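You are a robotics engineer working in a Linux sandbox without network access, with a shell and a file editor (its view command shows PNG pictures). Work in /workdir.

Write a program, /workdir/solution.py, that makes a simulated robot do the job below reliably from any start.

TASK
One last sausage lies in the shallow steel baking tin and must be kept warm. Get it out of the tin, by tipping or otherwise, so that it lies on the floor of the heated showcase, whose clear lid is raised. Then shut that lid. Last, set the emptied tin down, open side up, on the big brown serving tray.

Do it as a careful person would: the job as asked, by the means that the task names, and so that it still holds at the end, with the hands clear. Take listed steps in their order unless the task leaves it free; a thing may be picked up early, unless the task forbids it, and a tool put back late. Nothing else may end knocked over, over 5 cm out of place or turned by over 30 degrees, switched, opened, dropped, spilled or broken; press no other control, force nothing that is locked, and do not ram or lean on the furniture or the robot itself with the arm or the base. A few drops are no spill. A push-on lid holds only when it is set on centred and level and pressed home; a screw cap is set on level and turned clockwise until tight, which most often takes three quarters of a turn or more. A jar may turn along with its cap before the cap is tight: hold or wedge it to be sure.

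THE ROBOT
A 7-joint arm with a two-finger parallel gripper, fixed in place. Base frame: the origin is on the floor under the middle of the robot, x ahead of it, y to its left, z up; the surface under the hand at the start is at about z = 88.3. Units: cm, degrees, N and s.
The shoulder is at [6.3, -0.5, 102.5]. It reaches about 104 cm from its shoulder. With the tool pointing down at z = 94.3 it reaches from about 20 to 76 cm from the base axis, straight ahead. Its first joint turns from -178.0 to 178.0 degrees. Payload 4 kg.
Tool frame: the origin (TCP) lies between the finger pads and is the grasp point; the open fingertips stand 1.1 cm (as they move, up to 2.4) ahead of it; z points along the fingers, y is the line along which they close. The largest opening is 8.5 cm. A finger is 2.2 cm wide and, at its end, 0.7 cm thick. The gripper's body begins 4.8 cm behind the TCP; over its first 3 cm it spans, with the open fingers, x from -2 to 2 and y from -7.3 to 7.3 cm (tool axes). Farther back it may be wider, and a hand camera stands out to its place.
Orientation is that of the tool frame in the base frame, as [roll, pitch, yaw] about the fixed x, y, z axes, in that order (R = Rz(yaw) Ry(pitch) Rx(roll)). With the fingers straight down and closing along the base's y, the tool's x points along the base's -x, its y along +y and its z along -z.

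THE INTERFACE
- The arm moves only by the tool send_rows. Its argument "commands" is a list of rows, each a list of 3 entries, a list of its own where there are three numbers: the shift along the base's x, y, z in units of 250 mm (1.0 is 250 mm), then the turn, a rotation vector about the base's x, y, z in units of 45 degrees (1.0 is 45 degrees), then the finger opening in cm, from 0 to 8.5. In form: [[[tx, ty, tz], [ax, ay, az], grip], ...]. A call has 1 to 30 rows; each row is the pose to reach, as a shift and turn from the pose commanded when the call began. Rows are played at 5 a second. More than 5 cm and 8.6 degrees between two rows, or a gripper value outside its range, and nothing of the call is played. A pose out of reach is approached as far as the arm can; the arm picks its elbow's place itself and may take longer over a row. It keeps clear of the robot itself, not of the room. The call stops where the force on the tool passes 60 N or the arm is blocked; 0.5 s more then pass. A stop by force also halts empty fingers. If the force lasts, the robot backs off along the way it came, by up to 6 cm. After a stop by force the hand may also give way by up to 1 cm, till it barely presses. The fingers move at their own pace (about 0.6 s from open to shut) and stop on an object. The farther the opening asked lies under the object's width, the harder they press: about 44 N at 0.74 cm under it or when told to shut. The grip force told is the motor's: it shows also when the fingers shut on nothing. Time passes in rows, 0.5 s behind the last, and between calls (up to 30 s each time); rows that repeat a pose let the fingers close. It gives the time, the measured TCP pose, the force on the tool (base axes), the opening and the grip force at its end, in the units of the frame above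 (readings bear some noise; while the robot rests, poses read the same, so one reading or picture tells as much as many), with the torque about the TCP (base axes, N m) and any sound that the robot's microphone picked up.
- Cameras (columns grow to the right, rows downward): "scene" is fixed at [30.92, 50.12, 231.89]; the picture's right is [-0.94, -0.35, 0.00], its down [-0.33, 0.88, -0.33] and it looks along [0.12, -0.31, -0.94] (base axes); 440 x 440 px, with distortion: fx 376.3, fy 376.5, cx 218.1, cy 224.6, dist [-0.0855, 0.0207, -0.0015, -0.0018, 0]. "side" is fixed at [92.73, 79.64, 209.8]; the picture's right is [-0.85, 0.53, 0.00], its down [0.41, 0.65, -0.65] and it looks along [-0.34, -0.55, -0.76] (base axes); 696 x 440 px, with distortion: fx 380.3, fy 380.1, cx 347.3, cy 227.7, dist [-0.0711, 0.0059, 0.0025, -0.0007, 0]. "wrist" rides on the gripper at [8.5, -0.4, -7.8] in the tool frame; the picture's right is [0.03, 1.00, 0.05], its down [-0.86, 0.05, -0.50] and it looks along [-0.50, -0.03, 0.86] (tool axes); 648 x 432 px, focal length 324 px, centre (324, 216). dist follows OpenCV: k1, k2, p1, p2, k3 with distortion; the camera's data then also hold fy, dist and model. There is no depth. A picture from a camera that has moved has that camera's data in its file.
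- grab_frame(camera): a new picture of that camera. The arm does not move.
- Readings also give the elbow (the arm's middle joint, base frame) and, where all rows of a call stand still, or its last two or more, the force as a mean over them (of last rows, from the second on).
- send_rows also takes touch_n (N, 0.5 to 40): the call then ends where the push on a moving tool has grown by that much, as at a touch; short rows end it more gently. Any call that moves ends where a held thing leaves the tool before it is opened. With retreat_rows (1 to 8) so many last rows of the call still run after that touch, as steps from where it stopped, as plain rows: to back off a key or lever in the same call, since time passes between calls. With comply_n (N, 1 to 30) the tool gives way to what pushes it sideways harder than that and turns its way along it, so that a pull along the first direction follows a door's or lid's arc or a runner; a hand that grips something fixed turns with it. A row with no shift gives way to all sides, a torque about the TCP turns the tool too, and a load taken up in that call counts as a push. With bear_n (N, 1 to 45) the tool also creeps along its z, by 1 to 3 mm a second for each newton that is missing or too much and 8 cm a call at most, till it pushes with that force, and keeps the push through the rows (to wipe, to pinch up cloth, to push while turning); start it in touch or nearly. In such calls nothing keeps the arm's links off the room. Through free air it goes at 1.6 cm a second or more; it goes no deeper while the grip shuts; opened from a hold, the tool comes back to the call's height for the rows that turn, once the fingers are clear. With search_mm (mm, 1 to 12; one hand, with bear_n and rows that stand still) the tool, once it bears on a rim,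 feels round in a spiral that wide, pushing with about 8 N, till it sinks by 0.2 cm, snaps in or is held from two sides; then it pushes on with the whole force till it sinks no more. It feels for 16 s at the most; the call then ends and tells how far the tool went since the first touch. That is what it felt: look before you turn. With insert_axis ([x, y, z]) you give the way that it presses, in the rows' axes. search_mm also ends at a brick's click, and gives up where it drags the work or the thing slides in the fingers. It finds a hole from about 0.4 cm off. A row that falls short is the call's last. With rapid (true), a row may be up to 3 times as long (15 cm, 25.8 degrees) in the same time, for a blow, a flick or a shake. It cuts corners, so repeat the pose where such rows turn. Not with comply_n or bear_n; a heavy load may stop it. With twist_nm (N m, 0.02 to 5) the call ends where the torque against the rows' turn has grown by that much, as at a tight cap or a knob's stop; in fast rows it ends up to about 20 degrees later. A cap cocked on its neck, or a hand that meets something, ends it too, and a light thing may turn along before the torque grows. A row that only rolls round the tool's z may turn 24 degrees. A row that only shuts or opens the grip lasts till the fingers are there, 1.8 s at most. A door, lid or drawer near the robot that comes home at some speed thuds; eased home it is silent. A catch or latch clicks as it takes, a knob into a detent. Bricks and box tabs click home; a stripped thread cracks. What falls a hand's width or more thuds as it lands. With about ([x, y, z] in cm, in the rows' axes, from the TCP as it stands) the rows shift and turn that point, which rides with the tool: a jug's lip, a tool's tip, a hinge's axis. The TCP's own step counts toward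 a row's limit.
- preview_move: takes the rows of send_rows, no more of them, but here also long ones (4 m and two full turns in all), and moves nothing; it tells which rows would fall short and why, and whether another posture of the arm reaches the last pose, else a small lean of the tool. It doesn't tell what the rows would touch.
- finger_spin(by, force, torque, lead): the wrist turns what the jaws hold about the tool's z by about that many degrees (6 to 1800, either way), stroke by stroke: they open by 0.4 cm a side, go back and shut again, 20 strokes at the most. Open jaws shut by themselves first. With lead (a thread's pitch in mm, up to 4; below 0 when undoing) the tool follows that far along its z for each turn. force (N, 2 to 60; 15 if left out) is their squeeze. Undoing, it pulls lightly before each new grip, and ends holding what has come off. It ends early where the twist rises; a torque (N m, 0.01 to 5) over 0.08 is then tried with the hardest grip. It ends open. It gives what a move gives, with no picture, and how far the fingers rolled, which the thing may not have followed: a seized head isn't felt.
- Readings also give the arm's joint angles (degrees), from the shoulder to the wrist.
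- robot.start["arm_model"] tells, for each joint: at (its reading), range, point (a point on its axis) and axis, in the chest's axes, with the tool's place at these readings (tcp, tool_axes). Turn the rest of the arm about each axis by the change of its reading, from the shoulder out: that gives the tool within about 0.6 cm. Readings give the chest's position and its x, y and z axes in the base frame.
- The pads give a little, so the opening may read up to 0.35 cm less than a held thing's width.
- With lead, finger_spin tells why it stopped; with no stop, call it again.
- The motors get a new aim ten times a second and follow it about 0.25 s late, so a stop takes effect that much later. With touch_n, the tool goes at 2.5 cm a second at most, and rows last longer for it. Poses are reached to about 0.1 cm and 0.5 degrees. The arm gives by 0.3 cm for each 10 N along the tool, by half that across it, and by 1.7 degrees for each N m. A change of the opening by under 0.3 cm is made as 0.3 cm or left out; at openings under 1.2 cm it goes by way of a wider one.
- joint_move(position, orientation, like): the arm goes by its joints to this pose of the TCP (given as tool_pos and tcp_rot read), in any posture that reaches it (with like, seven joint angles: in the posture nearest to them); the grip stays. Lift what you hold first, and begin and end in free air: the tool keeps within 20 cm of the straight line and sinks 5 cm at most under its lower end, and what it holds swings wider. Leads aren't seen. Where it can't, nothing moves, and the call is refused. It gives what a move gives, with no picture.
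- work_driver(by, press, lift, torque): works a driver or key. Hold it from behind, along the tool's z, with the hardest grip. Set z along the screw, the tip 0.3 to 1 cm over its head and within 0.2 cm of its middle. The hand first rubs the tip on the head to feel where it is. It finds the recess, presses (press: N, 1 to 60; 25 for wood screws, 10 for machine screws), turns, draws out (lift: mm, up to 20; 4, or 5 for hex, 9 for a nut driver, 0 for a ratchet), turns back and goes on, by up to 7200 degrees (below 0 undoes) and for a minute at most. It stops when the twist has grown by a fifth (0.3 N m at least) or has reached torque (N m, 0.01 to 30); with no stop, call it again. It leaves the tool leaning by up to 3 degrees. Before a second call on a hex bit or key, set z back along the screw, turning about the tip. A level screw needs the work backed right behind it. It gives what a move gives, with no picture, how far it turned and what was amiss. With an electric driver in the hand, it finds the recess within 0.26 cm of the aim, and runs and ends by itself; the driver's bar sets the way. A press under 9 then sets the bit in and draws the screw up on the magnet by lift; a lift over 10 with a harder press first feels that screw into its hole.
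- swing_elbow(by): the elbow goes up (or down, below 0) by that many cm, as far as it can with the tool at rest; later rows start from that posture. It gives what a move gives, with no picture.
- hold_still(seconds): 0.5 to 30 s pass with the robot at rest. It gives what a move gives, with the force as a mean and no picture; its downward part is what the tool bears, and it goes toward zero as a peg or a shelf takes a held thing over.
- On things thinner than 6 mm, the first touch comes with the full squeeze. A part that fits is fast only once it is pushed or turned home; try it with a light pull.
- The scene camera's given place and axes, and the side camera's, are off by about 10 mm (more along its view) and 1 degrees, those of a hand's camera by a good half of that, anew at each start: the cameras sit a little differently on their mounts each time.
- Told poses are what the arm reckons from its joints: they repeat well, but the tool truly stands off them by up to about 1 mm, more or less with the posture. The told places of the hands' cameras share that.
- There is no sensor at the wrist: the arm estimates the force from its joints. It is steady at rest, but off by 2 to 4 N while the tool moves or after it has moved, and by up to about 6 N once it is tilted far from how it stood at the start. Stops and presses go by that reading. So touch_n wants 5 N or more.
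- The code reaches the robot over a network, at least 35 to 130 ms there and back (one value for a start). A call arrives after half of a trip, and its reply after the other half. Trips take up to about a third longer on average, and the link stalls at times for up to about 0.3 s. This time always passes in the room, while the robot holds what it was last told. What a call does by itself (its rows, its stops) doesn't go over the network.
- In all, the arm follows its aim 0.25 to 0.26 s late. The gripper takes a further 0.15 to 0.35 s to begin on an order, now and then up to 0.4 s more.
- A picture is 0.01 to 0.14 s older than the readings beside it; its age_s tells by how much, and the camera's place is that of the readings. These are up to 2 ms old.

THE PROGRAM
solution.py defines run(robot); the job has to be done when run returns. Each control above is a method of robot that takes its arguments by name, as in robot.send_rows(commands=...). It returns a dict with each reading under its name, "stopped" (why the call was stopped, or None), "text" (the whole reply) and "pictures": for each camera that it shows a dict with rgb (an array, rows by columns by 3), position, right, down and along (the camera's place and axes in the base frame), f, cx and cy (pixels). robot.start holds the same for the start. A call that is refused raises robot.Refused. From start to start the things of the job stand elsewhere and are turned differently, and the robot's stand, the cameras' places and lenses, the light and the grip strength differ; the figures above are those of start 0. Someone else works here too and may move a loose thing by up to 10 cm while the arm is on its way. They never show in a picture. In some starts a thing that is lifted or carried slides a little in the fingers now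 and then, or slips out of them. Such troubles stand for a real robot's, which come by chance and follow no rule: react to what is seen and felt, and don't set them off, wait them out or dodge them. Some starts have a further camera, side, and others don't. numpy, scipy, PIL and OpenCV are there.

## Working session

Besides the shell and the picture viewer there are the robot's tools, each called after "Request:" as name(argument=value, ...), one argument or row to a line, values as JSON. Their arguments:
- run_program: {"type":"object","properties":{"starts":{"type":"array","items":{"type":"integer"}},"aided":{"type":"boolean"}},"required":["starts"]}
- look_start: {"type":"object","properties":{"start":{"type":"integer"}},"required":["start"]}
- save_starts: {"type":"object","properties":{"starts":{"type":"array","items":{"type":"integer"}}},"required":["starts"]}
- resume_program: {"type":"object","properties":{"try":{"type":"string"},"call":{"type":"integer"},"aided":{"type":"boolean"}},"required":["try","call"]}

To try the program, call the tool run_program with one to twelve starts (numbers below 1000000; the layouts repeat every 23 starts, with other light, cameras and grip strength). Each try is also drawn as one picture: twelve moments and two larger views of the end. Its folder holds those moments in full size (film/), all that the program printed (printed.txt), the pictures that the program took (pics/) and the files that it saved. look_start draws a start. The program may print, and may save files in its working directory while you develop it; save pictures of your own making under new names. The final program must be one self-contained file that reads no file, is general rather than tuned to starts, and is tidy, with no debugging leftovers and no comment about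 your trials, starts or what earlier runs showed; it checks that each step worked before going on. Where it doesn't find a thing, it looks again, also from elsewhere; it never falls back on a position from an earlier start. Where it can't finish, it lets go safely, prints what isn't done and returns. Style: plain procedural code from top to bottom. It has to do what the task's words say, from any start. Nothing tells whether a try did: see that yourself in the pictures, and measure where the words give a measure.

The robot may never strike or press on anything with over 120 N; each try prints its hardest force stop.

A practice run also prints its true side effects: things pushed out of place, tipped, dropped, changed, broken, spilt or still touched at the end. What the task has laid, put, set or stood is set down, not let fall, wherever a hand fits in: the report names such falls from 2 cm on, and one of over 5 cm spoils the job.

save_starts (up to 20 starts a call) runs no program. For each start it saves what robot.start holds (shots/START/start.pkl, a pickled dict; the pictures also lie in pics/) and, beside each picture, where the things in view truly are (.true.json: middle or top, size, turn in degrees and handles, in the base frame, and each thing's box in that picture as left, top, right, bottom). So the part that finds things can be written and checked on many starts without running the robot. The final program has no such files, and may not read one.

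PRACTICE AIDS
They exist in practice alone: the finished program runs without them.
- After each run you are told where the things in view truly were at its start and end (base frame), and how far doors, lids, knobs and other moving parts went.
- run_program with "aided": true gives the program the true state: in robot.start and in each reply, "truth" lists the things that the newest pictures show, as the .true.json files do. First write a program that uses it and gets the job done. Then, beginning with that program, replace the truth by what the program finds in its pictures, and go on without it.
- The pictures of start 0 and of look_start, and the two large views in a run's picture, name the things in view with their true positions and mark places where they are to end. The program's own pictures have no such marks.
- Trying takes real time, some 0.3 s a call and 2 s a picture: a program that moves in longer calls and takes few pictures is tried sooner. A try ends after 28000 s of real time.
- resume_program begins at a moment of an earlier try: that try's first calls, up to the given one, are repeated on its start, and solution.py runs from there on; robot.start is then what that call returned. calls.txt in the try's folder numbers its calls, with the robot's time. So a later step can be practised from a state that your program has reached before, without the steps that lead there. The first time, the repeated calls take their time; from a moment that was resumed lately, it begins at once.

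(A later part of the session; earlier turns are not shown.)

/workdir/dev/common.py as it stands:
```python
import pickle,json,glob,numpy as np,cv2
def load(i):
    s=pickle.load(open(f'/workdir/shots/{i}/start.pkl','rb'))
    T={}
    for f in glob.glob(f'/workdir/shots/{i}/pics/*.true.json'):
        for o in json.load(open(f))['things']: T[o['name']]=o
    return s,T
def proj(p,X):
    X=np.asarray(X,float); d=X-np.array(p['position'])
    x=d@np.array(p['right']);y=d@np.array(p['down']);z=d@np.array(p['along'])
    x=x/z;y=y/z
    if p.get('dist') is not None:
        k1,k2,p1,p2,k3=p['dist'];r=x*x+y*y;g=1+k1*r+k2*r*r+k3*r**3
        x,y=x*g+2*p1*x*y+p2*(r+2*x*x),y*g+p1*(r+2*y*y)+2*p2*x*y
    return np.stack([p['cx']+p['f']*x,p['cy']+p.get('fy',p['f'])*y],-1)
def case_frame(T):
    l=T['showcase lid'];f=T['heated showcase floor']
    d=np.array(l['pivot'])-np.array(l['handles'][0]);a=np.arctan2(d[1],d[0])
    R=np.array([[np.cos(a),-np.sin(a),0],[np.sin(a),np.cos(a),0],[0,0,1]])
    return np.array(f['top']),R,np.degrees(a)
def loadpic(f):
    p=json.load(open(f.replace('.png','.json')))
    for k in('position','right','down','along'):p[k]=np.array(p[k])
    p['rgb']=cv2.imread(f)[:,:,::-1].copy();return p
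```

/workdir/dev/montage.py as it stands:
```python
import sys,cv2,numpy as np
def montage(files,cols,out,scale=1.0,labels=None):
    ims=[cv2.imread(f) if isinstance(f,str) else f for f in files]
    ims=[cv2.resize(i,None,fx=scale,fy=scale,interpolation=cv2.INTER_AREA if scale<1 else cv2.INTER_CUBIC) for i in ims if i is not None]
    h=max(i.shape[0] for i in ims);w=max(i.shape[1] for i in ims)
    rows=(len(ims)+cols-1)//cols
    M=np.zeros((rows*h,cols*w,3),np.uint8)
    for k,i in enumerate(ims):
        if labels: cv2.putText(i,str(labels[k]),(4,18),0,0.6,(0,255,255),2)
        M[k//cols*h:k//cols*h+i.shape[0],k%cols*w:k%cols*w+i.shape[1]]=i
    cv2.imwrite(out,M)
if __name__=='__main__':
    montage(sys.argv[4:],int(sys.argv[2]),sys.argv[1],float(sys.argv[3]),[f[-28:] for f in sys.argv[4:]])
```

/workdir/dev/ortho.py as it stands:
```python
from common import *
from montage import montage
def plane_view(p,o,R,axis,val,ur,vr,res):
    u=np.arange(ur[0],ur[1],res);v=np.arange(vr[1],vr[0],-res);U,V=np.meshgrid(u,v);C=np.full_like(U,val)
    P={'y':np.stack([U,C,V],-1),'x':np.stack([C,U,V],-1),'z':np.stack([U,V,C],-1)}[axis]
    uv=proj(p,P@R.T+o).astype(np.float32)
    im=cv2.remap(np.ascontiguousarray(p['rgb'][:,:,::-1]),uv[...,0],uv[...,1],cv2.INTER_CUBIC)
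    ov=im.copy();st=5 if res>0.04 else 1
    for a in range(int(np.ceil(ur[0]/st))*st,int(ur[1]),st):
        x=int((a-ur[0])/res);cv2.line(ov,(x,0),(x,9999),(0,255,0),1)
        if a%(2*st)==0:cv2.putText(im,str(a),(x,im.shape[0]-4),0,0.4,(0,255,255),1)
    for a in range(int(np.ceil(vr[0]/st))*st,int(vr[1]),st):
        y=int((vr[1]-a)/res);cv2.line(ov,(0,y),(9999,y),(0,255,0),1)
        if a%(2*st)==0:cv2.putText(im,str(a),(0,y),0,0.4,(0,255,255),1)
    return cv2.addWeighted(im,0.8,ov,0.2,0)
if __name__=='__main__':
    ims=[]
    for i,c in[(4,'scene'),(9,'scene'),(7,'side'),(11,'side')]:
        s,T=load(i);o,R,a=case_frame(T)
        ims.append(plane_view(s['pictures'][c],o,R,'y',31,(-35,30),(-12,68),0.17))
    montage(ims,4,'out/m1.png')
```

View /workdir/dev/out/m1.png

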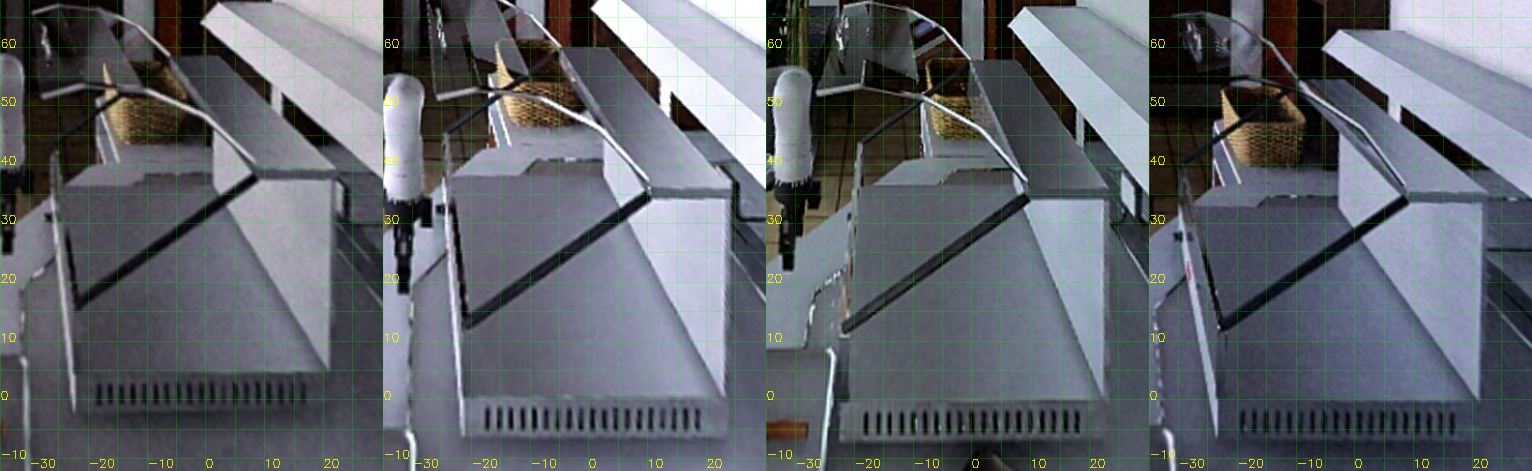

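```bash
cd /workdir/dev; cat > lib0.py <<'E'
import numpy as np, cv2, pickle
from scipy.spatial.transform import Rotation
np.set_printoptions(precision=2,suppress=True,linewidth=200)
S={}
def rot(axis,deg):
    axis=np.asarray(axis,float);return Rotation.from_rotvec(axis/np.linalg.norm(axis)*np.radians(deg)).as_matrix()
X,Y,Z=np.eye(3)
def tool(heading,lean,roll=0):
    "lean 0: down, 90: level along heading; roll 0: camera outward/up"
    return rot(Z,heading)@rot(Y,-lean)@np.diag([1.,-1,-1])@rot(Z,roll)
def note(r):
    S['r']=r;S['p']=np.array(r['tool_pos']);S['R']=Rotation.from_euler('xyz',r['tcp_rot'],degrees=True).as_matrix();S['q']=np.array(r['joint angles'])
    if r.get('truth'):
        for o in r['truth']: S['T'][o['name']]=o
    return r
def init(robot,start=None):
    start=start or robot.start
    S['robot']=robot;S['T']={};note(start);S['grip']=min(8.5,start['finger_gap'])
    S['m']={k:np.array(v,float) for k,v in start['arm_model'].items()};S['chest']=np.array(start['chest position'])
def fk(q):
    m=S['m'];R=np.eye(3);t=S['chest'].copy();P=[];A=[]
    for i in range(7):
        P.append(R@m['point'][i]+t);A.append(R@m['axis'][i])
        Ri=rot(m['axis'][i],q[i]-m['at'][i]);t=t+R@(m['point'][i]-Ri@m['point'][i]);R=R@Ri
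    return R@m['tcp']+t,R@m['tool_axes'].T,np.array(P),np.array(A)
def ik(p,R,q0=None,q3=0):
    if q0 is None:
        w=p-31*R[:,2];q0=[np.degrees(np.arctan2(w[1],w[0]-6)),20,q3,80,0,60,0]
    q=np.array(q0,float);lim=S['m']['range']
    for k in range(80):
        t,Rt,P,A=fk(q)
        e=np.r_[p-t,30*Rotation.from_matrix(R@Rt.T).as_rotvec()]
        J=np.vstack([np.cross(A,t-P).T,30*A.T])
        Ji=J.T@np.linalg.inv(J@J.T+1.0*np.eye(6))
        b=np.zeros(7);b[2]=np.radians(q3-q[2])*0.5 if k<50 else 0
        dq=np.degrees(Ji@e+(np.eye(7)-Ji@J)@b);dq*=min(1,15/max(abs(dq).max(),1e-9))
        q=np.clip(q+dq,lim[:,0],lim[:,1])
        if abs(dq).max()<0.02:break
    return q,np.linalg.norm(e)
def show(tag=''):
    r=S['r'];print(tag,'t%.1f'%r['clock'],S['p'],np.array(r['tcp_rot']),'F',r['wrist_force'],'M',r['ft_torque'],'gap',r['finger_gap'],r['grasp_force'],'q',S['q'].round(),r['stopped'] or '',r.get('sound',''),flush=True)
def path(poses,grip=None,step=4,turn=7,**kw):
    if grip is not None:S['grip']=grip
    L=[];p0,R0=S['p'],S['R']
    for p,R in poses:
        p=np.array(p,float);v=Rotation.from_matrix(R@R0.T).as_rotvec()
        n=int(max(1,np.ceil(np.linalg.norm(p-p0)/step),np.ceil(np.degrees(np.linalg.norm(v))/turn)))
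        L+=[(p0+(p-p0)*k/n,Rotation.from_rotvec(v*k/n).as_matrix()@R0) for k in range(1,n+1)];p0,R0=p,R
    while L:
        rows=[[((p-S['p'])/25).tolist(),(Rotation.from_matrix(R@S['R'].T).as_rotvec(degrees=True)/45).tolist(),float(S['grip'])] for p,R in L[:30]];L=L[30:]
        r=note(S['robot'].send_rows(commands=rows,**kw))
        if r['stopped']:break
    return r
def move(p=None,R=None,**kw): return path([(S['p'] if p is None else p,S['R'] if R is None else R)],**kw)
def grip(g,n=3):
    S['grip']=g;return note(S['robot'].send_rows(commands=[[[0,0,0],[0,0,0],float(g)]]*n))
def jmove(p,R,q):
    return note(S['robot'].joint_move(position=[float(a) for a in p],orientation=Rotation.from_matrix(R).as_euler('xyz',degrees=True).tolist(),like=[float(a) for a in q]))
def look(c='wrist'):
    r=S['robot'].grab_frame(camera=c)
    if r.get('truth'):
        for o in r['truth']: S['T'][o['name']]=o
    return r['pictures'][c]
def case_frame(T):
    l=T['showcase lid'];d=np.array(l['pivot'])-np.array(l['handles'][0]);a=np.degrees(np.arctan2(d[1],d[0]))
    return np.array(l['pivot'])-rot(Z,a)@[11.2,0,36.5],rot(Z,a),a
E
cat > e1.py <<'E'
def run(robot):
    init(robot);o,C,a=case_frame(S['T']);W=lambda *v:o+C@np.array(v,float)
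    r=move([30,0,113]);show();print(r['text'],r.keys(),r['pictures'].keys())
    R=tool(0,0);q,e=ik(S['p'],R);print(q,e)
    r=jmove(S['p'],R,q);show();print(r['text'])
    look()
    s=np.array(S['T']['sausage']['centre'])
    move(s+[0,0,22],tool(a,25));show();look()
    move(s+[0,0,8],tool(a,35));show();look()
    move(s+[0,0,22],tool(a,35));show()
    move(W(-32,22,18),tool(a-15,55));show();look()
    move(W(-32,10,22),tool(a-25,70));show();look()
    move(W(-34,5,34),tool(a-25,90));show();look();look('scene')
    move(W(-36,0,50),tool(a-25,95));show();look();look('scene');look('side')
    r=robot.grab_frame(camera='wrist');print(r['text'],r.keys())
E
cat lib0.py e1.py > ../solution.py
```

```text
(no output)
```

Request:
run_program(
  starts=[0],
  aided=true,
)

```text
start 0: the program ran to its end; ended at 23 s after 20 calls; force stops 0; side effects: none; picture: runs/003_start0/film.png
truly, at the start (base frame, cm): sausage middle [37.2, 20.6, 89.9], turned -89.0 degrees; heated showcase floor top [74.9, -14.5, 97.0], turned -89.0 degrees; showcase lid middle [69.5, -14.6, 142.6], turned to 51.6 degrees (shut 0.0, open 72.0); baking tray middle [37.2, 20.8, 89.1], turned -89.0 degrees; serving tray middle [69.7, 52.1, 89.5], turned 178.0 degrees
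truly, at the end (base frame, cm): sausage middle [37.2, 20.6, 89.9], turned -89.0 degrees; heated showcase floor top [74.9, -14.5, 97.0], turned -89.0 degrees; showcase lid middle [69.5, -14.6, 142.6], turned to 51.6 degrees (shut 0.0, open 72.0); baking tray middle [37.2, 20.8, 89.1], turned -89.0 degrees; serving tray middle [69.7, 52.1, 89.5], turned 178.0 degrees
truly, parts that move: showcase lid turns from 0 (shut) to 72 (open) degrees: 51.6 at the start, 51.6 to 51.6 on the way, 51.6 at the end; showcase heat dial turns from 0 (shut) to 180 (open) degrees: 0 at the start, 0 to 0 on the way, 0 at the end
 t1.0 [ 29.95  -0.01 112.97] [-179.9    0.4  179.9] F [1.6, 0.3, -0.8] M [0.0, 0.47, 0.03] gap 8.51 0.1 q [ 30. -12.  23. 101.   5.  90. 172.]  
clock: 1.0
tool_pos: [29.95, -0.01, 112.97]
tcp_rot: [-179.9, 0.4, 179.9]
wrist_force: [1.6, 0.3, -0.8]
ft_torque: [0.0, 0.47, 0.03]
finger_gap: 8.51
grasp_force: 0.1
joint angles: [30.5, -12.4, 23.0, 101.1, 5.0, 90.0, 171.9]
elbow: [-1.31, -5.02, 143.59]
joints allow a turn about the tool's z of: [360.0, -70.0]
chest position: [-0.02, 0.01, 102.49]
chest axes: [[1.0, 0.0, 0.0], [0.0, 1.0, 0.0], [0.0, 0.0, 1.0]] dict_keys(['stopped', 'text', 'clock', 'tool_pos', 'tcp_rot', 'wrist_force', 'ft_torque', 'finger_gap', 'grasp_force', 'joint angles', 'elbow', "joints allow a turn about the tool's z of", 'chest position', 'chest axes', 'truth', 'pictures']) dict_keys([])
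[ -0.43 -10.21  -0.07 100.18  -0.01  90.04   0.37] 3.165137338911031e-05
 t10.3 [ 29.92  -0.01 112.97] [179.9  -0.1   0. ] F [-0.5, 0.3, 0.0] M [0.03, 0.27, -0.02] gap 8.51 0.0 q [  1. -10.   1. 100.   0.  90.  -0.]  
clock: 10.3
tool_pos: [29.92, -0.01, 112.97]
tcp_rot: [179.9, -0.1, 0.0]
wrist_force: [-0.5, 0.3, 0.0]
ft_torque: [0.03, 0.27, -0.02]
finger_gap: 8.51
grasp_force: 0.0
joint angles: [1.3, -10.4, 1.2, 100.3, 0.3, 89.9, -0.2]
elbow: [-1.59, -0.71, 143.89]
chest position: [-0.02, 0.01, 102.49]
chest axes: [[1.0, 0.0, 0.0], [0.0, 1.0, 0.0], [0.0, 0.0, 1.0]]
 t12.4 [ 37.23  20.62 111.89] [-179.9  -24.9    0.8] F [-0.8, 0.4, -1.3] M [0.04, -0.04, -0.05] gap 8.51 0.0 q [ 12.  -5. -32. 102.  16.  64. -48.]  
 t14.1 [37.16 20.56 97.92] [-179.9  -35.1    1.2] F [0.3, -0.6, -0.6] M [-0.05, 0.12, -0.13] gap 8.51 0.0 q [ 16.   3. -42. 130.  54.  39. -97.]  
 t15.8 [ 37.22  20.66 111.94] [179.9 -35.    0.8] F [0.6, 1.9, -0.7] M [-0.21, 0.37, -0.48] gap 8.51 0.1 q [ 14. -10. -34. 110.  24.  56. -58.]  
 t17.3 [ 42.52   7.02 114.91] [-180.   -54.8  -14. ] F [0.8, 0.7, -1.2] M [-0.09, 0.22, -0.39] gap 8.51 0.1 q [  2. -20. -30. 124.  45.  41. -74.]  
 t18.7 [ 42.77  -5.04 119.02] [-179.9  -70.   -24.2] F [1.0, 3.0, 0.6] M [-0.19, 0.37, -0.74] gap 8.51 0.1 q [-17. -28. -25. 134.  68.  25. -89.]  
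 t20.3 [ 40.8  -10.08 131.06] [-110.8  -90.   -93.2] F [0.1, 1.1, 0.2] M [0.06, 0.45, -0.61] gap 8.51 0.1 q [ -10.  -36.   -9.  135.  109.   23. -116.]  
 t22.3 [ 39.02 -15.13 146.96] [ -1.7 -84.9 157.5] F [1.3, 0.4, 0.4] M [-0.1, 0.32, -0.77] gap 8.51 0.0 q [  3. -37.   6. 112.  70.  24. -63.]  
taken dict_keys(['stopped', 'text', 'taken', 'truth', 'pictures'])
```

```bash
cd /workdir; ls runs/003_start0 runs/003_start0/pics runs/003_start0/film | tr '\n' ' '; python3 dev/montage.py dev/out/m1.png 3 0.8 $(ls runs/003_start0/pics/*wrist.png | tail -6)
```

```text
runs/003_start0: calls.txt film film.png pics printed.txt solution.py  runs/003_start0/film: 00_0s.png 01_0s.png 02_10s.png 03_10s.png 04_16s.png 05_16s.png 06_20s.png 07_20s.png 08_22s.png 09_22s.png 10_23s.png 11_23s.png  runs/003_start0/pics: 000_scene.json 000_scene.png 000_side.json 000_side.png 000_wrist.json 000_wrist.png 004_wrist.json 004_wrist.png 006_wrist.json 006_wrist.png 008_wrist.json 008_wrist.png 012_wrist.json 012_wrist.png 014_wrist.json 014_wrist.png 016_wrist.json 016_wrist.png 017_scene.json 017_scene.png 019_wrist.json 019_wrist.png 020_scene.json 020_scene.png 021_side.json 021_side.png 022_wrist.json 022_wrist.png 
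```

View /workdir/dev/out/m1.png

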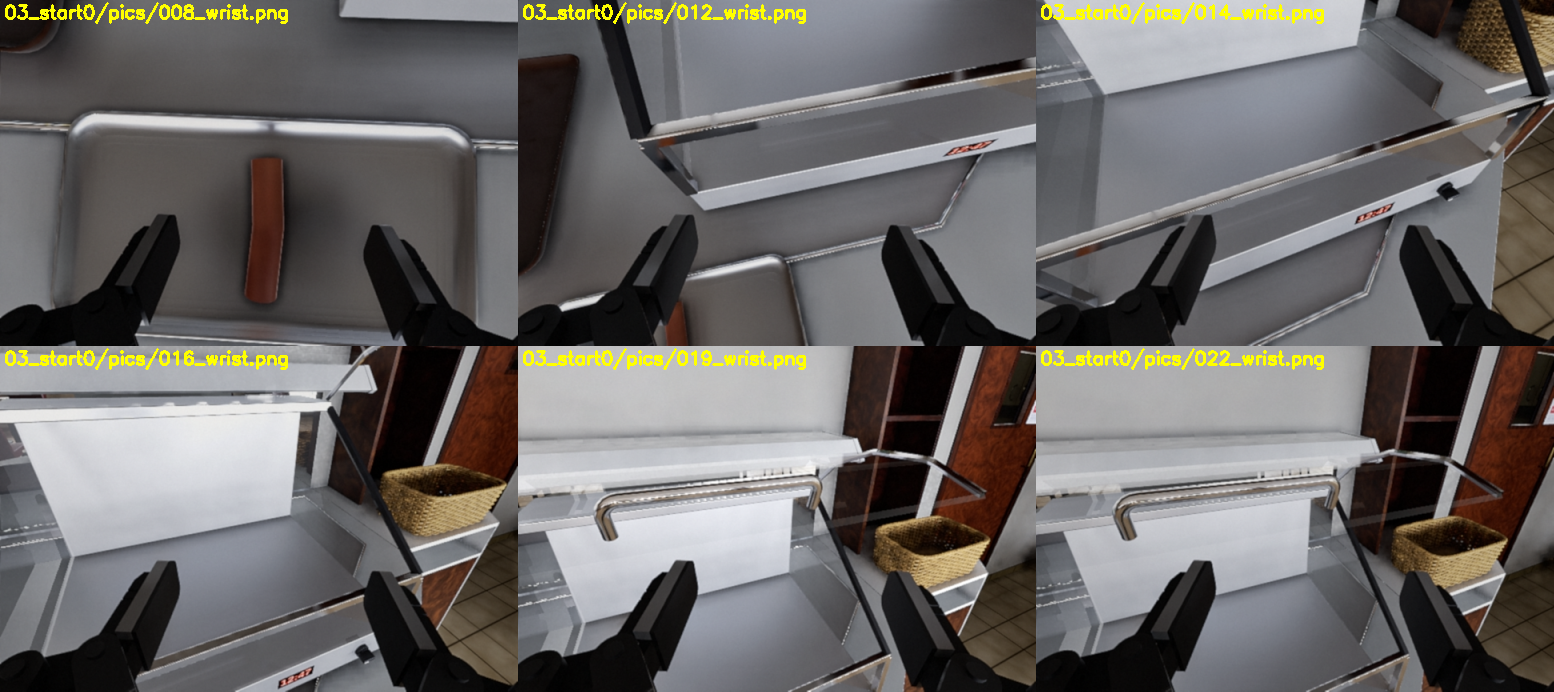

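```bash
cd /workdir/dev; cat > o2.py <<'E'
from ortho import *
s,T=load(0);o,R,a=case_frame(T)
ims=[]
for n in['012','014','016']:
    p=loadpic(f'../runs/003_start0/pics/{n}_wrist.png')
    ims.append(plane_view(p,o,R,'x',-22,(-36,36),(-10,16),0.1))
for i in [1,4,23]:
    s,T=load(i);o,R,a=case_frame(T)
    ims.append(plane_view(s['pictures']['wrist'],o,R,'x',-22,(-36,36),(-10,16),0.1))
montage(ims,2,'out/m1.png')
s,T=load(0);o,R,a=case_frame(T)
ims=[]
for n in['016','019']:
    p=loadpic(f'../runs/003_start0/pics/{n}_wrist.png')
    ims.append(plane_view(p,o,R,'y',-31,(-36,26),(-10,60),0.14))
montage(ims,2,'out/m2.png')
E
python3 o2.py
```

```text
(no output)
```

View /workdir/dev/out/m1.png

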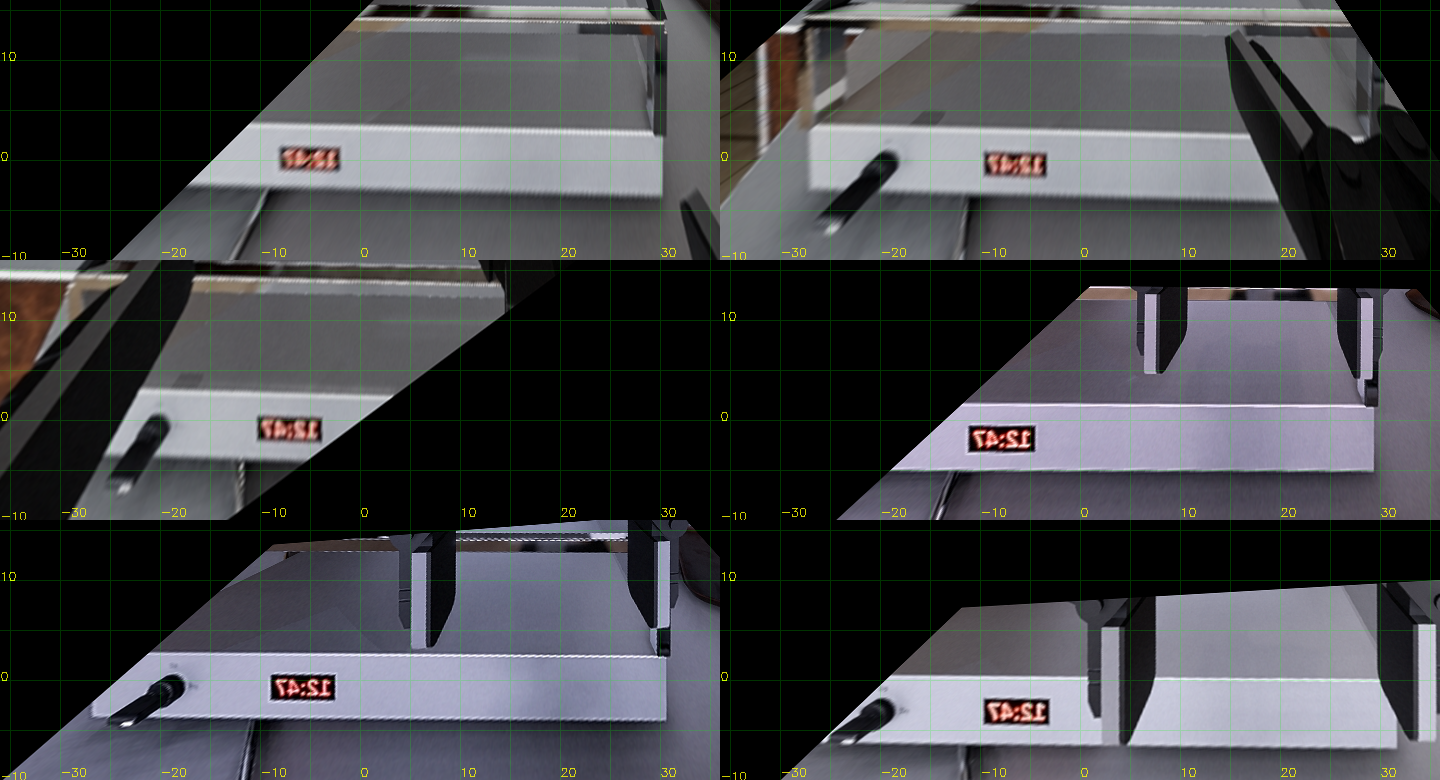

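View /workdir/dev/out/m2.png

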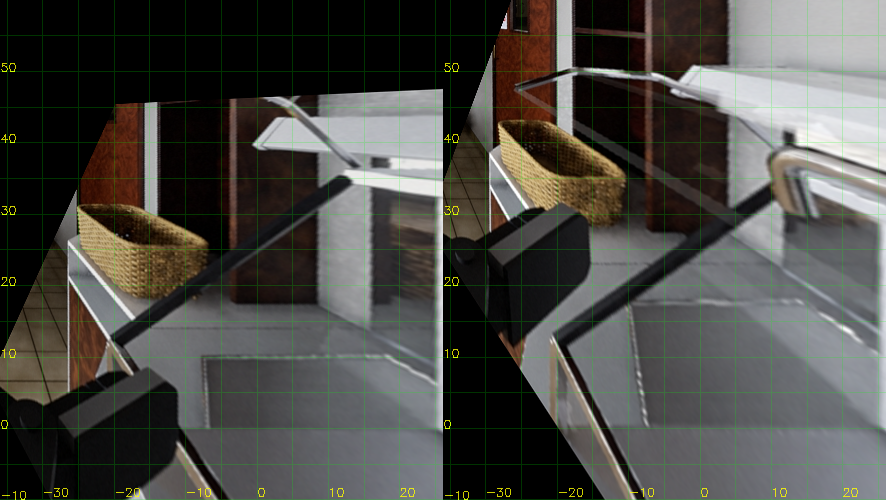

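```bash
cd /workdir/dev; cat > e2.py <<'E'
def run(robot):
    init(robot);o,C,a=case_frame(S['T']);W=lambda *v:o+C@np.array(v,float)
    T=S['T']
    move([30,0,113])
    R=tool(0,0);q,e=ik(S['p'],R);jmove(S['p'],R,q)
    s=np.array(T['sausage']['centre']);R=tool(a,20)
    g=s+[0,0,1.7]-C@[0.5,0,0]
    move(g+[0,0,6],R,grip=5);show('above')
    move(g-[0,0,2],R,touch_n=6,step=0.5);show('touch')
    move(S['p']+[0,0,0.35],R);show()
    for w in [3.2,2.8,2.5,2.2,1.9]:
        grip(w);show('grip %s'%w)
        if S['r']['grasp_force']>3:break
    look()
    move(S['p']+[0,0,5],R);show('lift');look();print(T['sausage'])
    path([(W(-37,33,19),tool(a,30)),(W(-33,15,20),tool(a,50)),(W(-20,15,19),tool(a,50)),(W(-10,15,17),tool(a,45)),(W(-8,15,10),tool(a,30)),(W(-8,15,5),R)]);show('in');look('side')
    move(W(-8,15,1),R,touch_n=6,step=0.5);show('touch');print(T['sausage'])
    grip(4.5);print(T['sausage'])
    path([(W(-8,15,5),R),(W(-8,15,10),tool(a,30)),(W(-10,15,17),tool(a,45)),(W(-20,15,19),tool(a,50))]);look()
    move(W(-35,10,22),tool(a,50));show('out')
    now=T['showcase lid']['now']
    H=lambda t:W(11.2-39.3*np.cos(np.radians(t-29.5)),0,36.5+39.3*np.sin(np.radians(t-29.5)))
    R=tool(a,75,90)
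    path([(W(-38,0,36),tool(a,65,45)),(H(now)-8*R[:,2],R)],grip=3.0);show('pre');look()
    move(H(now)-0.3*R[:,2],R,touch_n=6,step=1);show('at');look();look('side')
    grip(1.8)
    for t in np.arange(now-5,-5,-5):
        t=max(t,0);R=tool(a,60+15*t/now,90)
        r=move(H(t)-0.3*R[:,2],R,step=1);show('%.1f'%t);print('   ',T['showcase lid']['now'],[l for l in r['text'].split('\n') if 'sound' in l or 'hear' in l])
    look();look('side')
    grip(3);move(S['p']-6*R[:,2],R);show();look();print(T['showcase lid'])
E
cat lib0.py e2.py > ../solution.py
```

```text
(no output)
```

Request:
run_program(
  starts=[0],
  aided=true,
)

```text
start 0: the program ran to its end; ended at 65 s after 42 calls; force stops 0; side effects: none; picture: runs/004_start0/film.png
truly, at the start (base frame, cm): sausage middle [37.2, 20.6, 89.9], turned -89.0 degrees; heated showcase floor top [74.9, -14.5, 97.0], turned -89.0 degrees; showcase lid middle [69.5, -14.6, 142.6], turned to 51.6 degrees (shut 0.0, open 72.0); baking tray middle [37.2, 20.8, 89.1], turned -89.0 degrees; serving tray middle [69.7, 52.1, 89.5], turned 178.0 degrees
truly, at the end (base frame, cm): sausage middle [67.1, 0.6, 98.1], turned -89.0 degrees; heated showcase floor top [74.9, -14.5, 97.0], turned -89.0 degrees; showcase lid middle [68.5, -14.6, 126.5], turned to 1.2 degrees (shut 0.0, open 72.0); baking tray middle [37.2, 20.8, 89.1], turned -89.0 degrees; serving tray middle [69.7, 52.1, 89.5], turned 178.0 degrees; showcase heat dial middle [53.2, -36.9, 93.5], turned to 0.0 degrees (shut 0.0, open 180.0)
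truly, parts that move: showcase lid turns from 0 (shut) to 72 (open) degrees: 51.6 at the start, 1.2 to 51.6 on the way, 1.2 at the end; showcase heat dial turns from 0 (shut) to 180 (open) degrees: 0 at the start, 0 to 0 on the way, 0 at the end
.0 0.0 q [ 12. -25.  33.  76. -18.  56. -62.]  
at t46.2 [ 49.34 -14.9  148.44] [-105.     0.   -89.1] F [-1.0, 1.1, 1.3] M [-0.19, 0.32, -0.74] gap 3.0 0.1 q [ 16. -19.  36.  78. -22.  48. -59.] stopped in row 8: the force on the tool changed by as much as was asked; the commanded pose now lies on the row's line, as far along as the tool got 
46.6 t49.2 [ 48.19 -14.96 145.16] [-106.1   -0.4  -89.2] F [0.5, -0.8, 3.0] M [0.15, 0.51, -0.43] gap 1.81 0.1 q [ 15. -22.  35.  85. -20.  45. -57.]  
    47.4 []
41.6 t50.5 [ 47.39 -14.92 141.74] [-107.9    0.   -88.9] F [0.9, 0.0, 1.9] M [-0.14, 0.18, -0.52] gap 1.77 0.0 q [ 14. -24.  34.  91. -20.  43. -56.]  
    42.2 []
36.6 t51.9 [ 46.86 -14.97 138.54] [-109.5    0.4  -88.8] F [0.3, 0.8, 2.5] M [0.03, 0.25, -0.38] gap 1.77 0.0 q [ 14. -25.  35.  96. -20.  41. -54.]  
    37.5 []
31.6 t53.3 [ 46.5  -14.93 135.03] [-110.9   -0.2  -89.3] F [0.4, 1.5, 1.4] M [0.01, 0.11, -0.53] gap 1.81 0.1 q [ 13. -26.  34. 102. -20.  38. -53.]  
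    32.2 []
26.6 t54.7 [ 46.56 -14.94 131.62] [-112.3    0.2  -89. ] F [-1.1, 0.0, 3.2] M [-0.14, 0.41, -0.24] gap 1.77 0.0 q [ 14. -26.  36. 106. -21.  34. -51.]  
    27.3 []
21.6 t56.1 [ 46.92 -14.93 128.21] [-113.6   -0.3  -89.1] F [-1.0, -1.0, 2.4] M [0.04, 0.41, -0.23] gap 1.77 0.1 q [ 17. -27.  38. 111. -20.  30. -49.]  
    22.3 []
16.6 t57.4 [ 47.56 -14.93 124.85] [-115.3    0.1  -89.1] F [-0.9, -0.4, 2.9] M [-0.12, 0.34, -0.44] gap 1.81 0.0 q [ 20. -26.  42. 115. -22.  27. -47.]  
    17.5 []
11.6 t58.8 [ 48.49 -14.95 121.51] [-116.6   -0.1  -89.1] F [2.0, -0.7, 2.2] M [-0.01, 0.49, -0.4] gap 1.81 1.1 q [ 25. -25.  46. 119. -23.  22. -44.]  
    12.5 []
6.6 t60.2 [ 49.64 -14.9  118.35] [-118.1    0.2  -89.1] F [0.8, -0.9, 3.2] M [-0.02, 0.15, -0.4] gap 1.81 0.9 q [ 32. -23.  53. 121. -25.  18. -40.]  
    7.7 []
1.6 t61.5 [ 51.1  -14.83 115.31] [-119.5   -0.2  -89. ] F [1.8, 1.4, 3.7] M [-0.05, 0.21, -0.57] gap 1.84 1.4 q [ 41. -22.  61. 124. -27.  13. -37.]  
    2.9 []
0.0 t62.5 [ 51.63 -14.86 114.28] [-120.2    0.1  -88.9] F [1.6, -0.7, 1.5] M [0.02, 0.29, -0.25] gap 1.81 1.2 q [ 45. -22.  65. 124. -28.  12. -36.]  
    1.2 []
 t65.2 [ 46.42 -15.01 117.28] [-119.8    0.   -89.2] F [1.4, -1.2, -0.3] M [0.12, 0.31, -0.05] gap 3.0 0.0 q [ 24. -26.  48. 124. -24.  21. -41.]  
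{'name': 'showcase lid', 'centre': [68.5, -14.6, 126.5], 'handles': [[51.5, -14.9, 114.8]], 'moves': 'turns', 'axis': [-0.02, 1.0, 0.0], 'pivot': [86.1, -14.3, 133.5], 'now': 1.2, 'shut_open': [0.0, 72.0]}
```

```bash
cd /workdir; head -18 runs/004_start0/printed.txt | cut -c1-230; ls runs/004_start0/pics/*.png | xargs -n1 basename| tr '\n' ' '; python3 dev/montage.py dev/out/m1.png 3 0.7 $(ls runs/004_start0/pics/*.png | tail -9)
```

```text
above t12.4 [36.72 20.67 97.54] [-179.9  -19.7    0.9] F [-0.4, -1.0, -0.8] M [0.04, -0.09, 0.04] gap 5.04 0.0 q [ 18.   5. -29. 120.  24.  44. -61.]  
touch t16.0 [36.66 20.57 91.12] [179.9 -19.8   1.1] F [0.3, 1.3, 2.5] M [-0.2, 0.31, -0.07] gap 5.04 0.0 q [ 27.  12. -21. 127.  36.  33. -75.] stopped in row 15: the force on the tool changed by as much as was asked; the commande
 t16.8 [36.71 20.5  91.46] [-179.9  -20.4    1. ] F [1.0, 2.1, -1.3] M [-0.32, 0.28, -0.16] gap 5.04 0.0 q [ 27.  11. -21. 127.  36.  32. -75.]  
grip 3.2 t18.4 [36.71 20.51 91.47] [-179.9  -20.4    1. ] F [1.0, 2.1, -1.3] M [-0.26, 0.27, -0.19] gap 3.25 0.2 q [ 27.  11. -21. 127.  36.  32. -75.]  
grip 2.8 t20.2 [36.71 20.51 91.46] [-179.9  -20.4    1. ] F [1.0, 2.1, -1.3] M [-0.28, 0.27, -0.19] gap 2.83 0.0 q [ 27.  11. -21. 127.  36.  32. -75.]  
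grip 2.5 t21.3 [36.71 20.51 91.46] [-179.9  -20.4    1. ] F [1.0, 2.1, -1.3] M [-0.29, 0.26, -0.17] gap 2.53 0.0 q [ 27.  11. -21. 127.  36.  32. -75.]  
grip 2.2 t22.5 [36.71 20.5  91.45] [-179.9  -20.3    1. ] F [1.0, 2.1, -1.8] M [-0.31, 0.27, -0.16] gap 2.28 1.4 q [ 27.  12. -21. 127.  36.  32. -75.]  
grip 1.9 t24.6 [36.71 20.51 91.43] [-179.9  -20.3    1. ] F [1.0, 2.1, -1.2] M [-0.3, 0.27, -0.17] gap 2.2 9.5 q [ 27.  12. -21. 127.  36.  32. -75.]  
lift t25.6 [36.67 20.47 96.47] [180. -20.   1.] F [2.1, 0.9, -2.2] M [-0.05, 0.53, -0.33] gap 2.2 9.4 q [ 23.   6. -24. 122.  25.  42. -63.]  
{'name': 'sausage', 'centre': [37.2, 20.5, 94.9], 'size': [2.8, 9.9, 2.4], 'yaw': -89.0, 'tilt': 3, 'foot_top_z': [93.6, 96.3]}
in t30.7 [ 66.72   0.42 101.94] [179.9 -20.    0.8] F [0.2, 0.9, 0.3] M [-0.1, 0.26, -0.16] gap 2.17 9.0 q [ 18.  30.  30.  78. -20.  57.  15.]  
touch t32.8 [66.63  0.44 99.63] [179.9 -20.    0.9] F [-0.2, -0.6, 1.1] M [0.16, 0.32, -0.02] gap 2.2 10.1 q [ 18.  31.  30.  81. -21.  53.  16.] stopped in row 7: the force on the tool changed by as much as was asked; the command
{'name': 'sausage', 'centre': [67.1, 0.5, 98.1], 'size': [2.8, 9.9, 2.4], 'yaw': -88.0, 'tilt': 5, 'foot_top_z': [96.8, 99.5]}
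{'name': 'sausage', 'centre': [67.1, 0.6, 98.1], 'size': [2.8, 9.9, 2.4], 'yaw': -89.0, 'tilt': 1, 'foot_top_z': [96.9, 99.4]}
out t38.6 [ 39.76  -5.04 118.99] [-180.   -49.9    0.7] F [0.3, 1.3, -1.0] M [0.04, 0.14, -0.45] gap 4.48 0.1 q [ 24. -34.  19. 120.  18.  43.  -9.]  
pre t42.0 [ 41.99 -14.99 150.38] [-105.1    0.2  -88.8] F [2.4, -0.1, -2.6] M [-0.16, -0.18, -0.35] gap 3.0 0.0 q [ 12. -25.  33.  76. -18.  56. -62.]  
at t46.2 [ 49.34 -14.9  148.44] [-105.     0.   -89.1] F [-1.0, 1.1, 1.3] M [-0.19, 0.32, -0.74] gap 3.0 0.1 q [ 16. -19.  36.  78. -22.  48. -59.] stopped in row 8: the force on the tool changed by as much as was asked; the comma
46.6 t49.2 [ 48.19 -14.96 145.16] [-106.1   -0.4  -89.2] F [0.5, -0.8, 3.0] M [0.15, 0.51, -0.43] gap 1.81 0.1 q [ 15. -22.  35.  85. -20.  45. -57.]  
000_scene.png 000_side.png 000_wrist.png 014_wrist.png 016_wrist.png 019_side.png 024_wrist.png 028_wrist.png 030_wrist.png 031_side.png 047_wrist.png 048_side.png 052_wrist.png 
```

View /workdir/dev/out/m1.png

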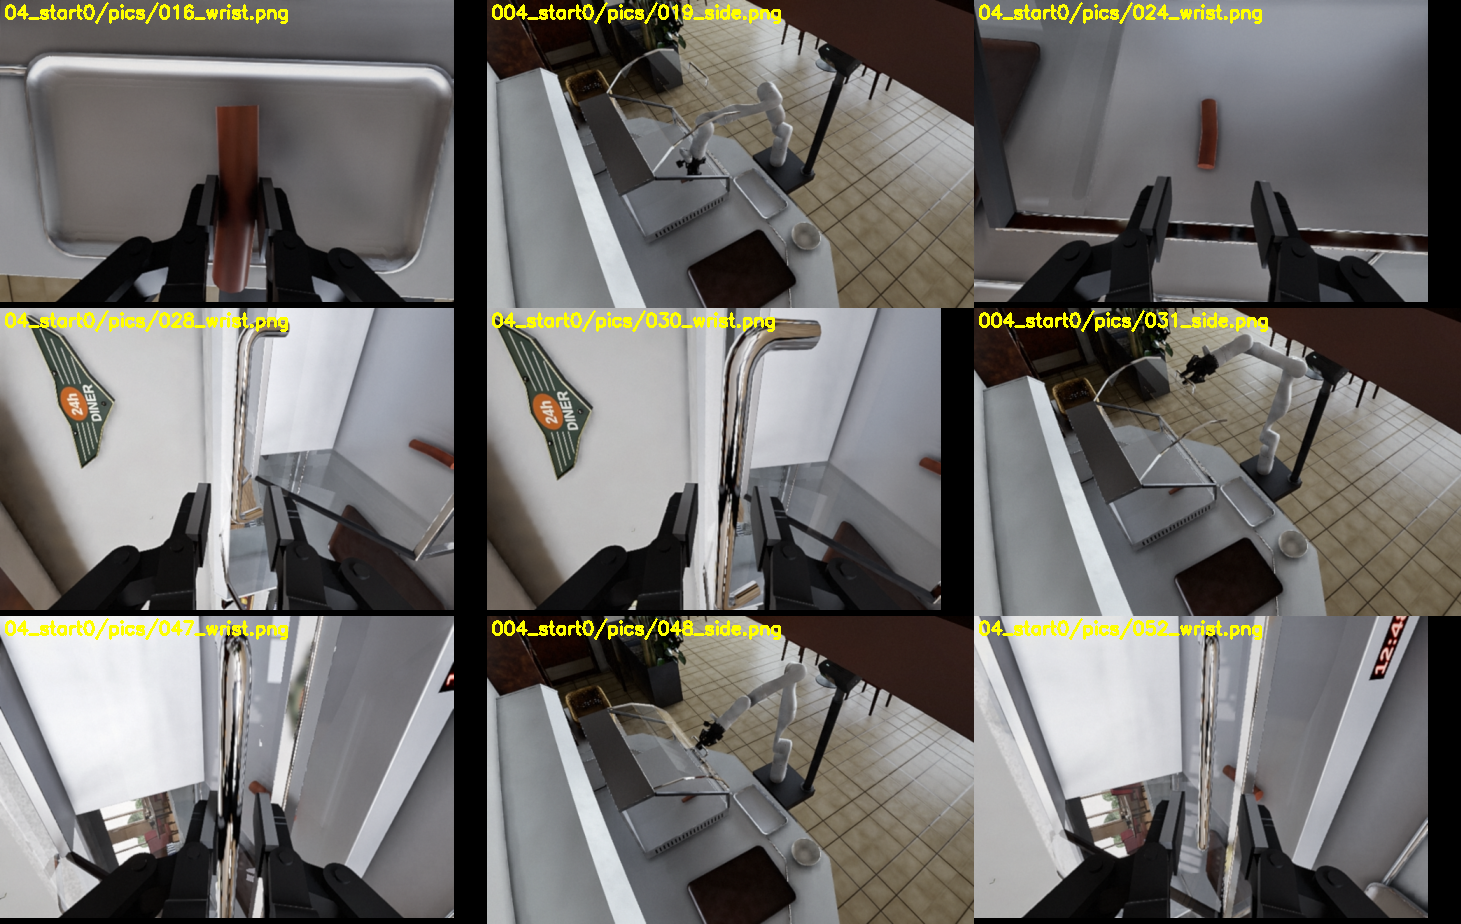

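```bash
cd /workdir/dev; tail -3 ../runs/004_start0/calls.txt | cut -c1-200; cat > e3.py <<'E'
def tin():
    t=S['T']['baking tray'];return {k:t[k] for k in('centre','yaw','tilt','foot_top_z')}
def run(robot):
    init(robot);o,C,a=case_frame(S['T']);W=lambda *v:o+C@np.array(v,float)
    T=S['T']
    move([30,0,113])
    R=tool(0,0);q,e=ik(S['p'],R);jmove(S['p'],R,q)
    s=np.array(T['sausage']['centre']);R=tool(a,20)
    g=s+[0,0,1.6]-C@[0.5,0,0]
    path([(g+[0,0,6],R),(g,R)],grip=5);grip(1.9);path([(g+[0,0,5],R),(g+[0,-35,5],R),(g+[0,-35,-0.3],R)]);grip(5);move(g+[0,-35,10],R)
    for lean,side in [(0,0),(20,0),(40,0),(0,35),(25,25)]:
        t=T['baking tray'];c=np.array(t['centre']);b=t['yaw']+90;B=rot(Z,b)
        R=B@rot(Y,-lean)@rot(X,side)@tool(0,0,-90)
        tip=c+B@[-t['size'][1]/2+0.6,0,-0.4]
        p=tip-2.3*R[:,2]
        move(p+[0,0,6],R,grip=3.0);print('== lean',lean,'side',side,tin())
        move(p+[0,0,2.5],R);
        move(p-[0,0,1],R,touch_n=6,step=0.4);print('touch',S['p']-p,tin())
        move(S['p']+[0,0,0.25],R)
        grip(0,5);show('shut');print(tin())
        move(S['p']+[0,0,8],R,step=1);show('lift');print(tin());look()
        note(robot.hold_still(seconds=3));print(tin())
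        path([(S['p']+[0,-6,0],R),(S['p'],R)],step=3);print(tin())
        move(p,R,touch_n=6,step=0.5);print('down',S['p']-p,tin())
        grip(3);move(S['p']+[0,0,6],R);print(tin())
E
cat lib0.py e3.py > ../solution.py
```

```text
40 64.3 s send_rows
41 65.2 s send_rows
42 65.3 s grab_frame
```

Request:
run_program(
  starts=[0],
  aided=true,
)

```text
start 0: the program ran to its end; ended at 127 s after 67 calls; force stops 0; side effects: none; picture: runs/005_start0/film.png
truly, at the start (base frame, cm): sausage middle [37.2, 20.6, 89.9], turned -89.0 degrees; heated showcase floor top [74.9, -14.5, 97.0], turned -89.0 degrees; showcase lid middle [69.5, -14.6, 142.6], turned to 51.6 degrees (shut 0.0, open 72.0); baking tray middle [37.2, 20.8, 89.1], turned -89.0 degrees; serving tray middle [69.7, 52.1, 89.5], turned 178.0 degrees
truly, at the end (base frame, cm): sausage middle [37.3, -14.4, 89.5], turned -89.0 degrees; heated showcase floor top [74.9, -14.5, 97.0], turned -89.0 degrees; showcase lid middle [69.5, -14.6, 142.6], turned to 51.6 degrees (shut 0.0, open 72.0); baking tray middle [36.3, 20.5, 89.0], turned -90.0 degrees; serving tray middle [69.7, 52.1, 89.5], turned 178.0 degrees; cereal bowl middle [34.9, 54.0, 91.1], turned -131.0 degrees
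truly, parts that move: showcase lid turns from 0 (shut) to 72 (open) degrees: 51.6 at the start, 51.6 to 51.6 on the way, 51.6 at the end; showcase heat dial turns from 0 (shut) to 180 (open) degrees: 0 at the start, 0 to 0 on the way, 0 at the end
, 20.7, 89.0], 'yaw': -89.0, 'tilt': 0, 'foot_top_z': [88.3, 89.7]}
{'centre': [36.6, 20.7, 89.0], 'yaw': -89.0, 'tilt': 0, 'foot_top_z': [88.3, 89.7]}
{'centre': [36.6, 20.7, 89.0], 'yaw': -89.0, 'tilt': 0, 'foot_top_z': [88.3, 89.7]}
down [ 0.04 -0.06  1.38] {'centre': [36.6, 20.7, 89.0], 'yaw': -89.0, 'tilt': 0, 'foot_top_z': [88.3, 89.7]}
{'centre': [35.9, 20.7, 89.0], 'yaw': -89.0, 'tilt': 0, 'foot_top_z': [88.3, 89.7]}
== lean 0 side 35 {'centre': [35.9, 20.7, 89.0], 'yaw': -89.0, 'tilt': 0, 'foot_top_z': [88.3, 89.7]}
touch [0.07 0.   0.77] {'centre': [35.9, 20.7, 89.0], 'yaw': -89.0, 'tilt': 0, 'foot_top_z': [88.3, 89.7]}
shut t92.0 [28.39 19.3  91.51] [179.4 -35.   91.8] F [-1.6, 0.4, 1.0] M [-0.13, -0.35, 0.16] gap 0.65 43.1 q [119. -34.  94. 142.   3.  22.  69.]  
{'centre': [36.2, 20.7, 89.0], 'yaw': -89.0, 'tilt': 0, 'foot_top_z': [88.3, 89.7]}
lift t94.1 [28.4  19.23 99.49] [-178.7  -34.9   89.8] F [1.2, 0.5, -4.5] M [0.12, 0.5, 0.21] gap 0.4 39.9 q [102. -30.  72. 132.  -3.  41.  64.]  
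{'centre': [35.0, 20.8, 93.4], 'yaw': -88.0, 'tilt': 28, 'foot_top_z': [88.9, 97.9]}
{'centre': [35.0, 20.9, 93.4], 'yaw': -88.0, 'tilt': 27, 'foot_top_z': [88.9, 97.9]}
{'centre': [35.1, 20.8, 93.5], 'yaw': -87.0, 'tilt': 27, 'foot_top_z': [89.0, 97.9]}
down [-0.    0.03  1.23] {'centre': [36.2, 20.5, 89.1], 'yaw': -91.0, 'tilt': 0, 'foot_top_z': [88.3, 89.8]}
{'centre': [36.3, 20.5, 89.0], 'yaw': -90.0, 'tilt': 0, 'foot_top_z': [88.3, 89.7]}
== lean 25 side 25 {'centre': [36.3, 20.5, 89.0], 'yaw': -90.0, 'tilt': 0, 'foot_top_z': [88.3, 89.7]}
touch [0.23 0.02 5.44] {'centre': [36.3, 20.5, 89.0], 'yaw': -90.0, 'tilt': 0, 'foot_top_z': [88.3, 89.7]}
shut t113.5 [28.14 19.52 95.95] [158.1 -24.9  99.7] F [-1.3, 1.0, -0.1] M [-0.12, 0.04, -0.25] gap 0.0 35.4 q [-27. -16. -37. 145. -59.  38. 129.]  
{'centre': [36.3, 20.5, 89.0], 'yaw': -90.0, 'tilt': 0, 'foot_top_z': [88.3, 89.7]}
lift t115.7 [ 28.09  19.48 103.99] [152.8 -22.6 101.4] F [-0.1, 0.5, -1.4] M [0.06, 0.0, -0.19] gap 0.0 35.4 q [-20. -29. -25. 135. -46.  53. 113.]  
{'centre': [36.3, 20.5, 89.0], 'yaw': -90.0, 'tilt': 0, 'foot_top_z': [88.3, 89.7]}
{'centre': [36.3, 20.5, 89.0], 'yaw': -90.0, 'tilt': 0, 'foot_top_z': [88.3, 89.7]}
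{'centre': [36.3, 20.5, 89.0], 'yaw': -90.0, 'tilt': 0, 'foot_top_z': [88.3, 89.7]}
down [0.17 0.05 7.34] {'centre': [36.3, 20.5, 89.0], 'yaw': -90.0, 'tilt': 0, 'foot_top_z': [88.3, 89.7]}
{'centre': [36.3, 20.5, 89.0], 'yaw': -90.0, 'tilt': 0, 'foot_top_z': [88.3, 89.7]}
```

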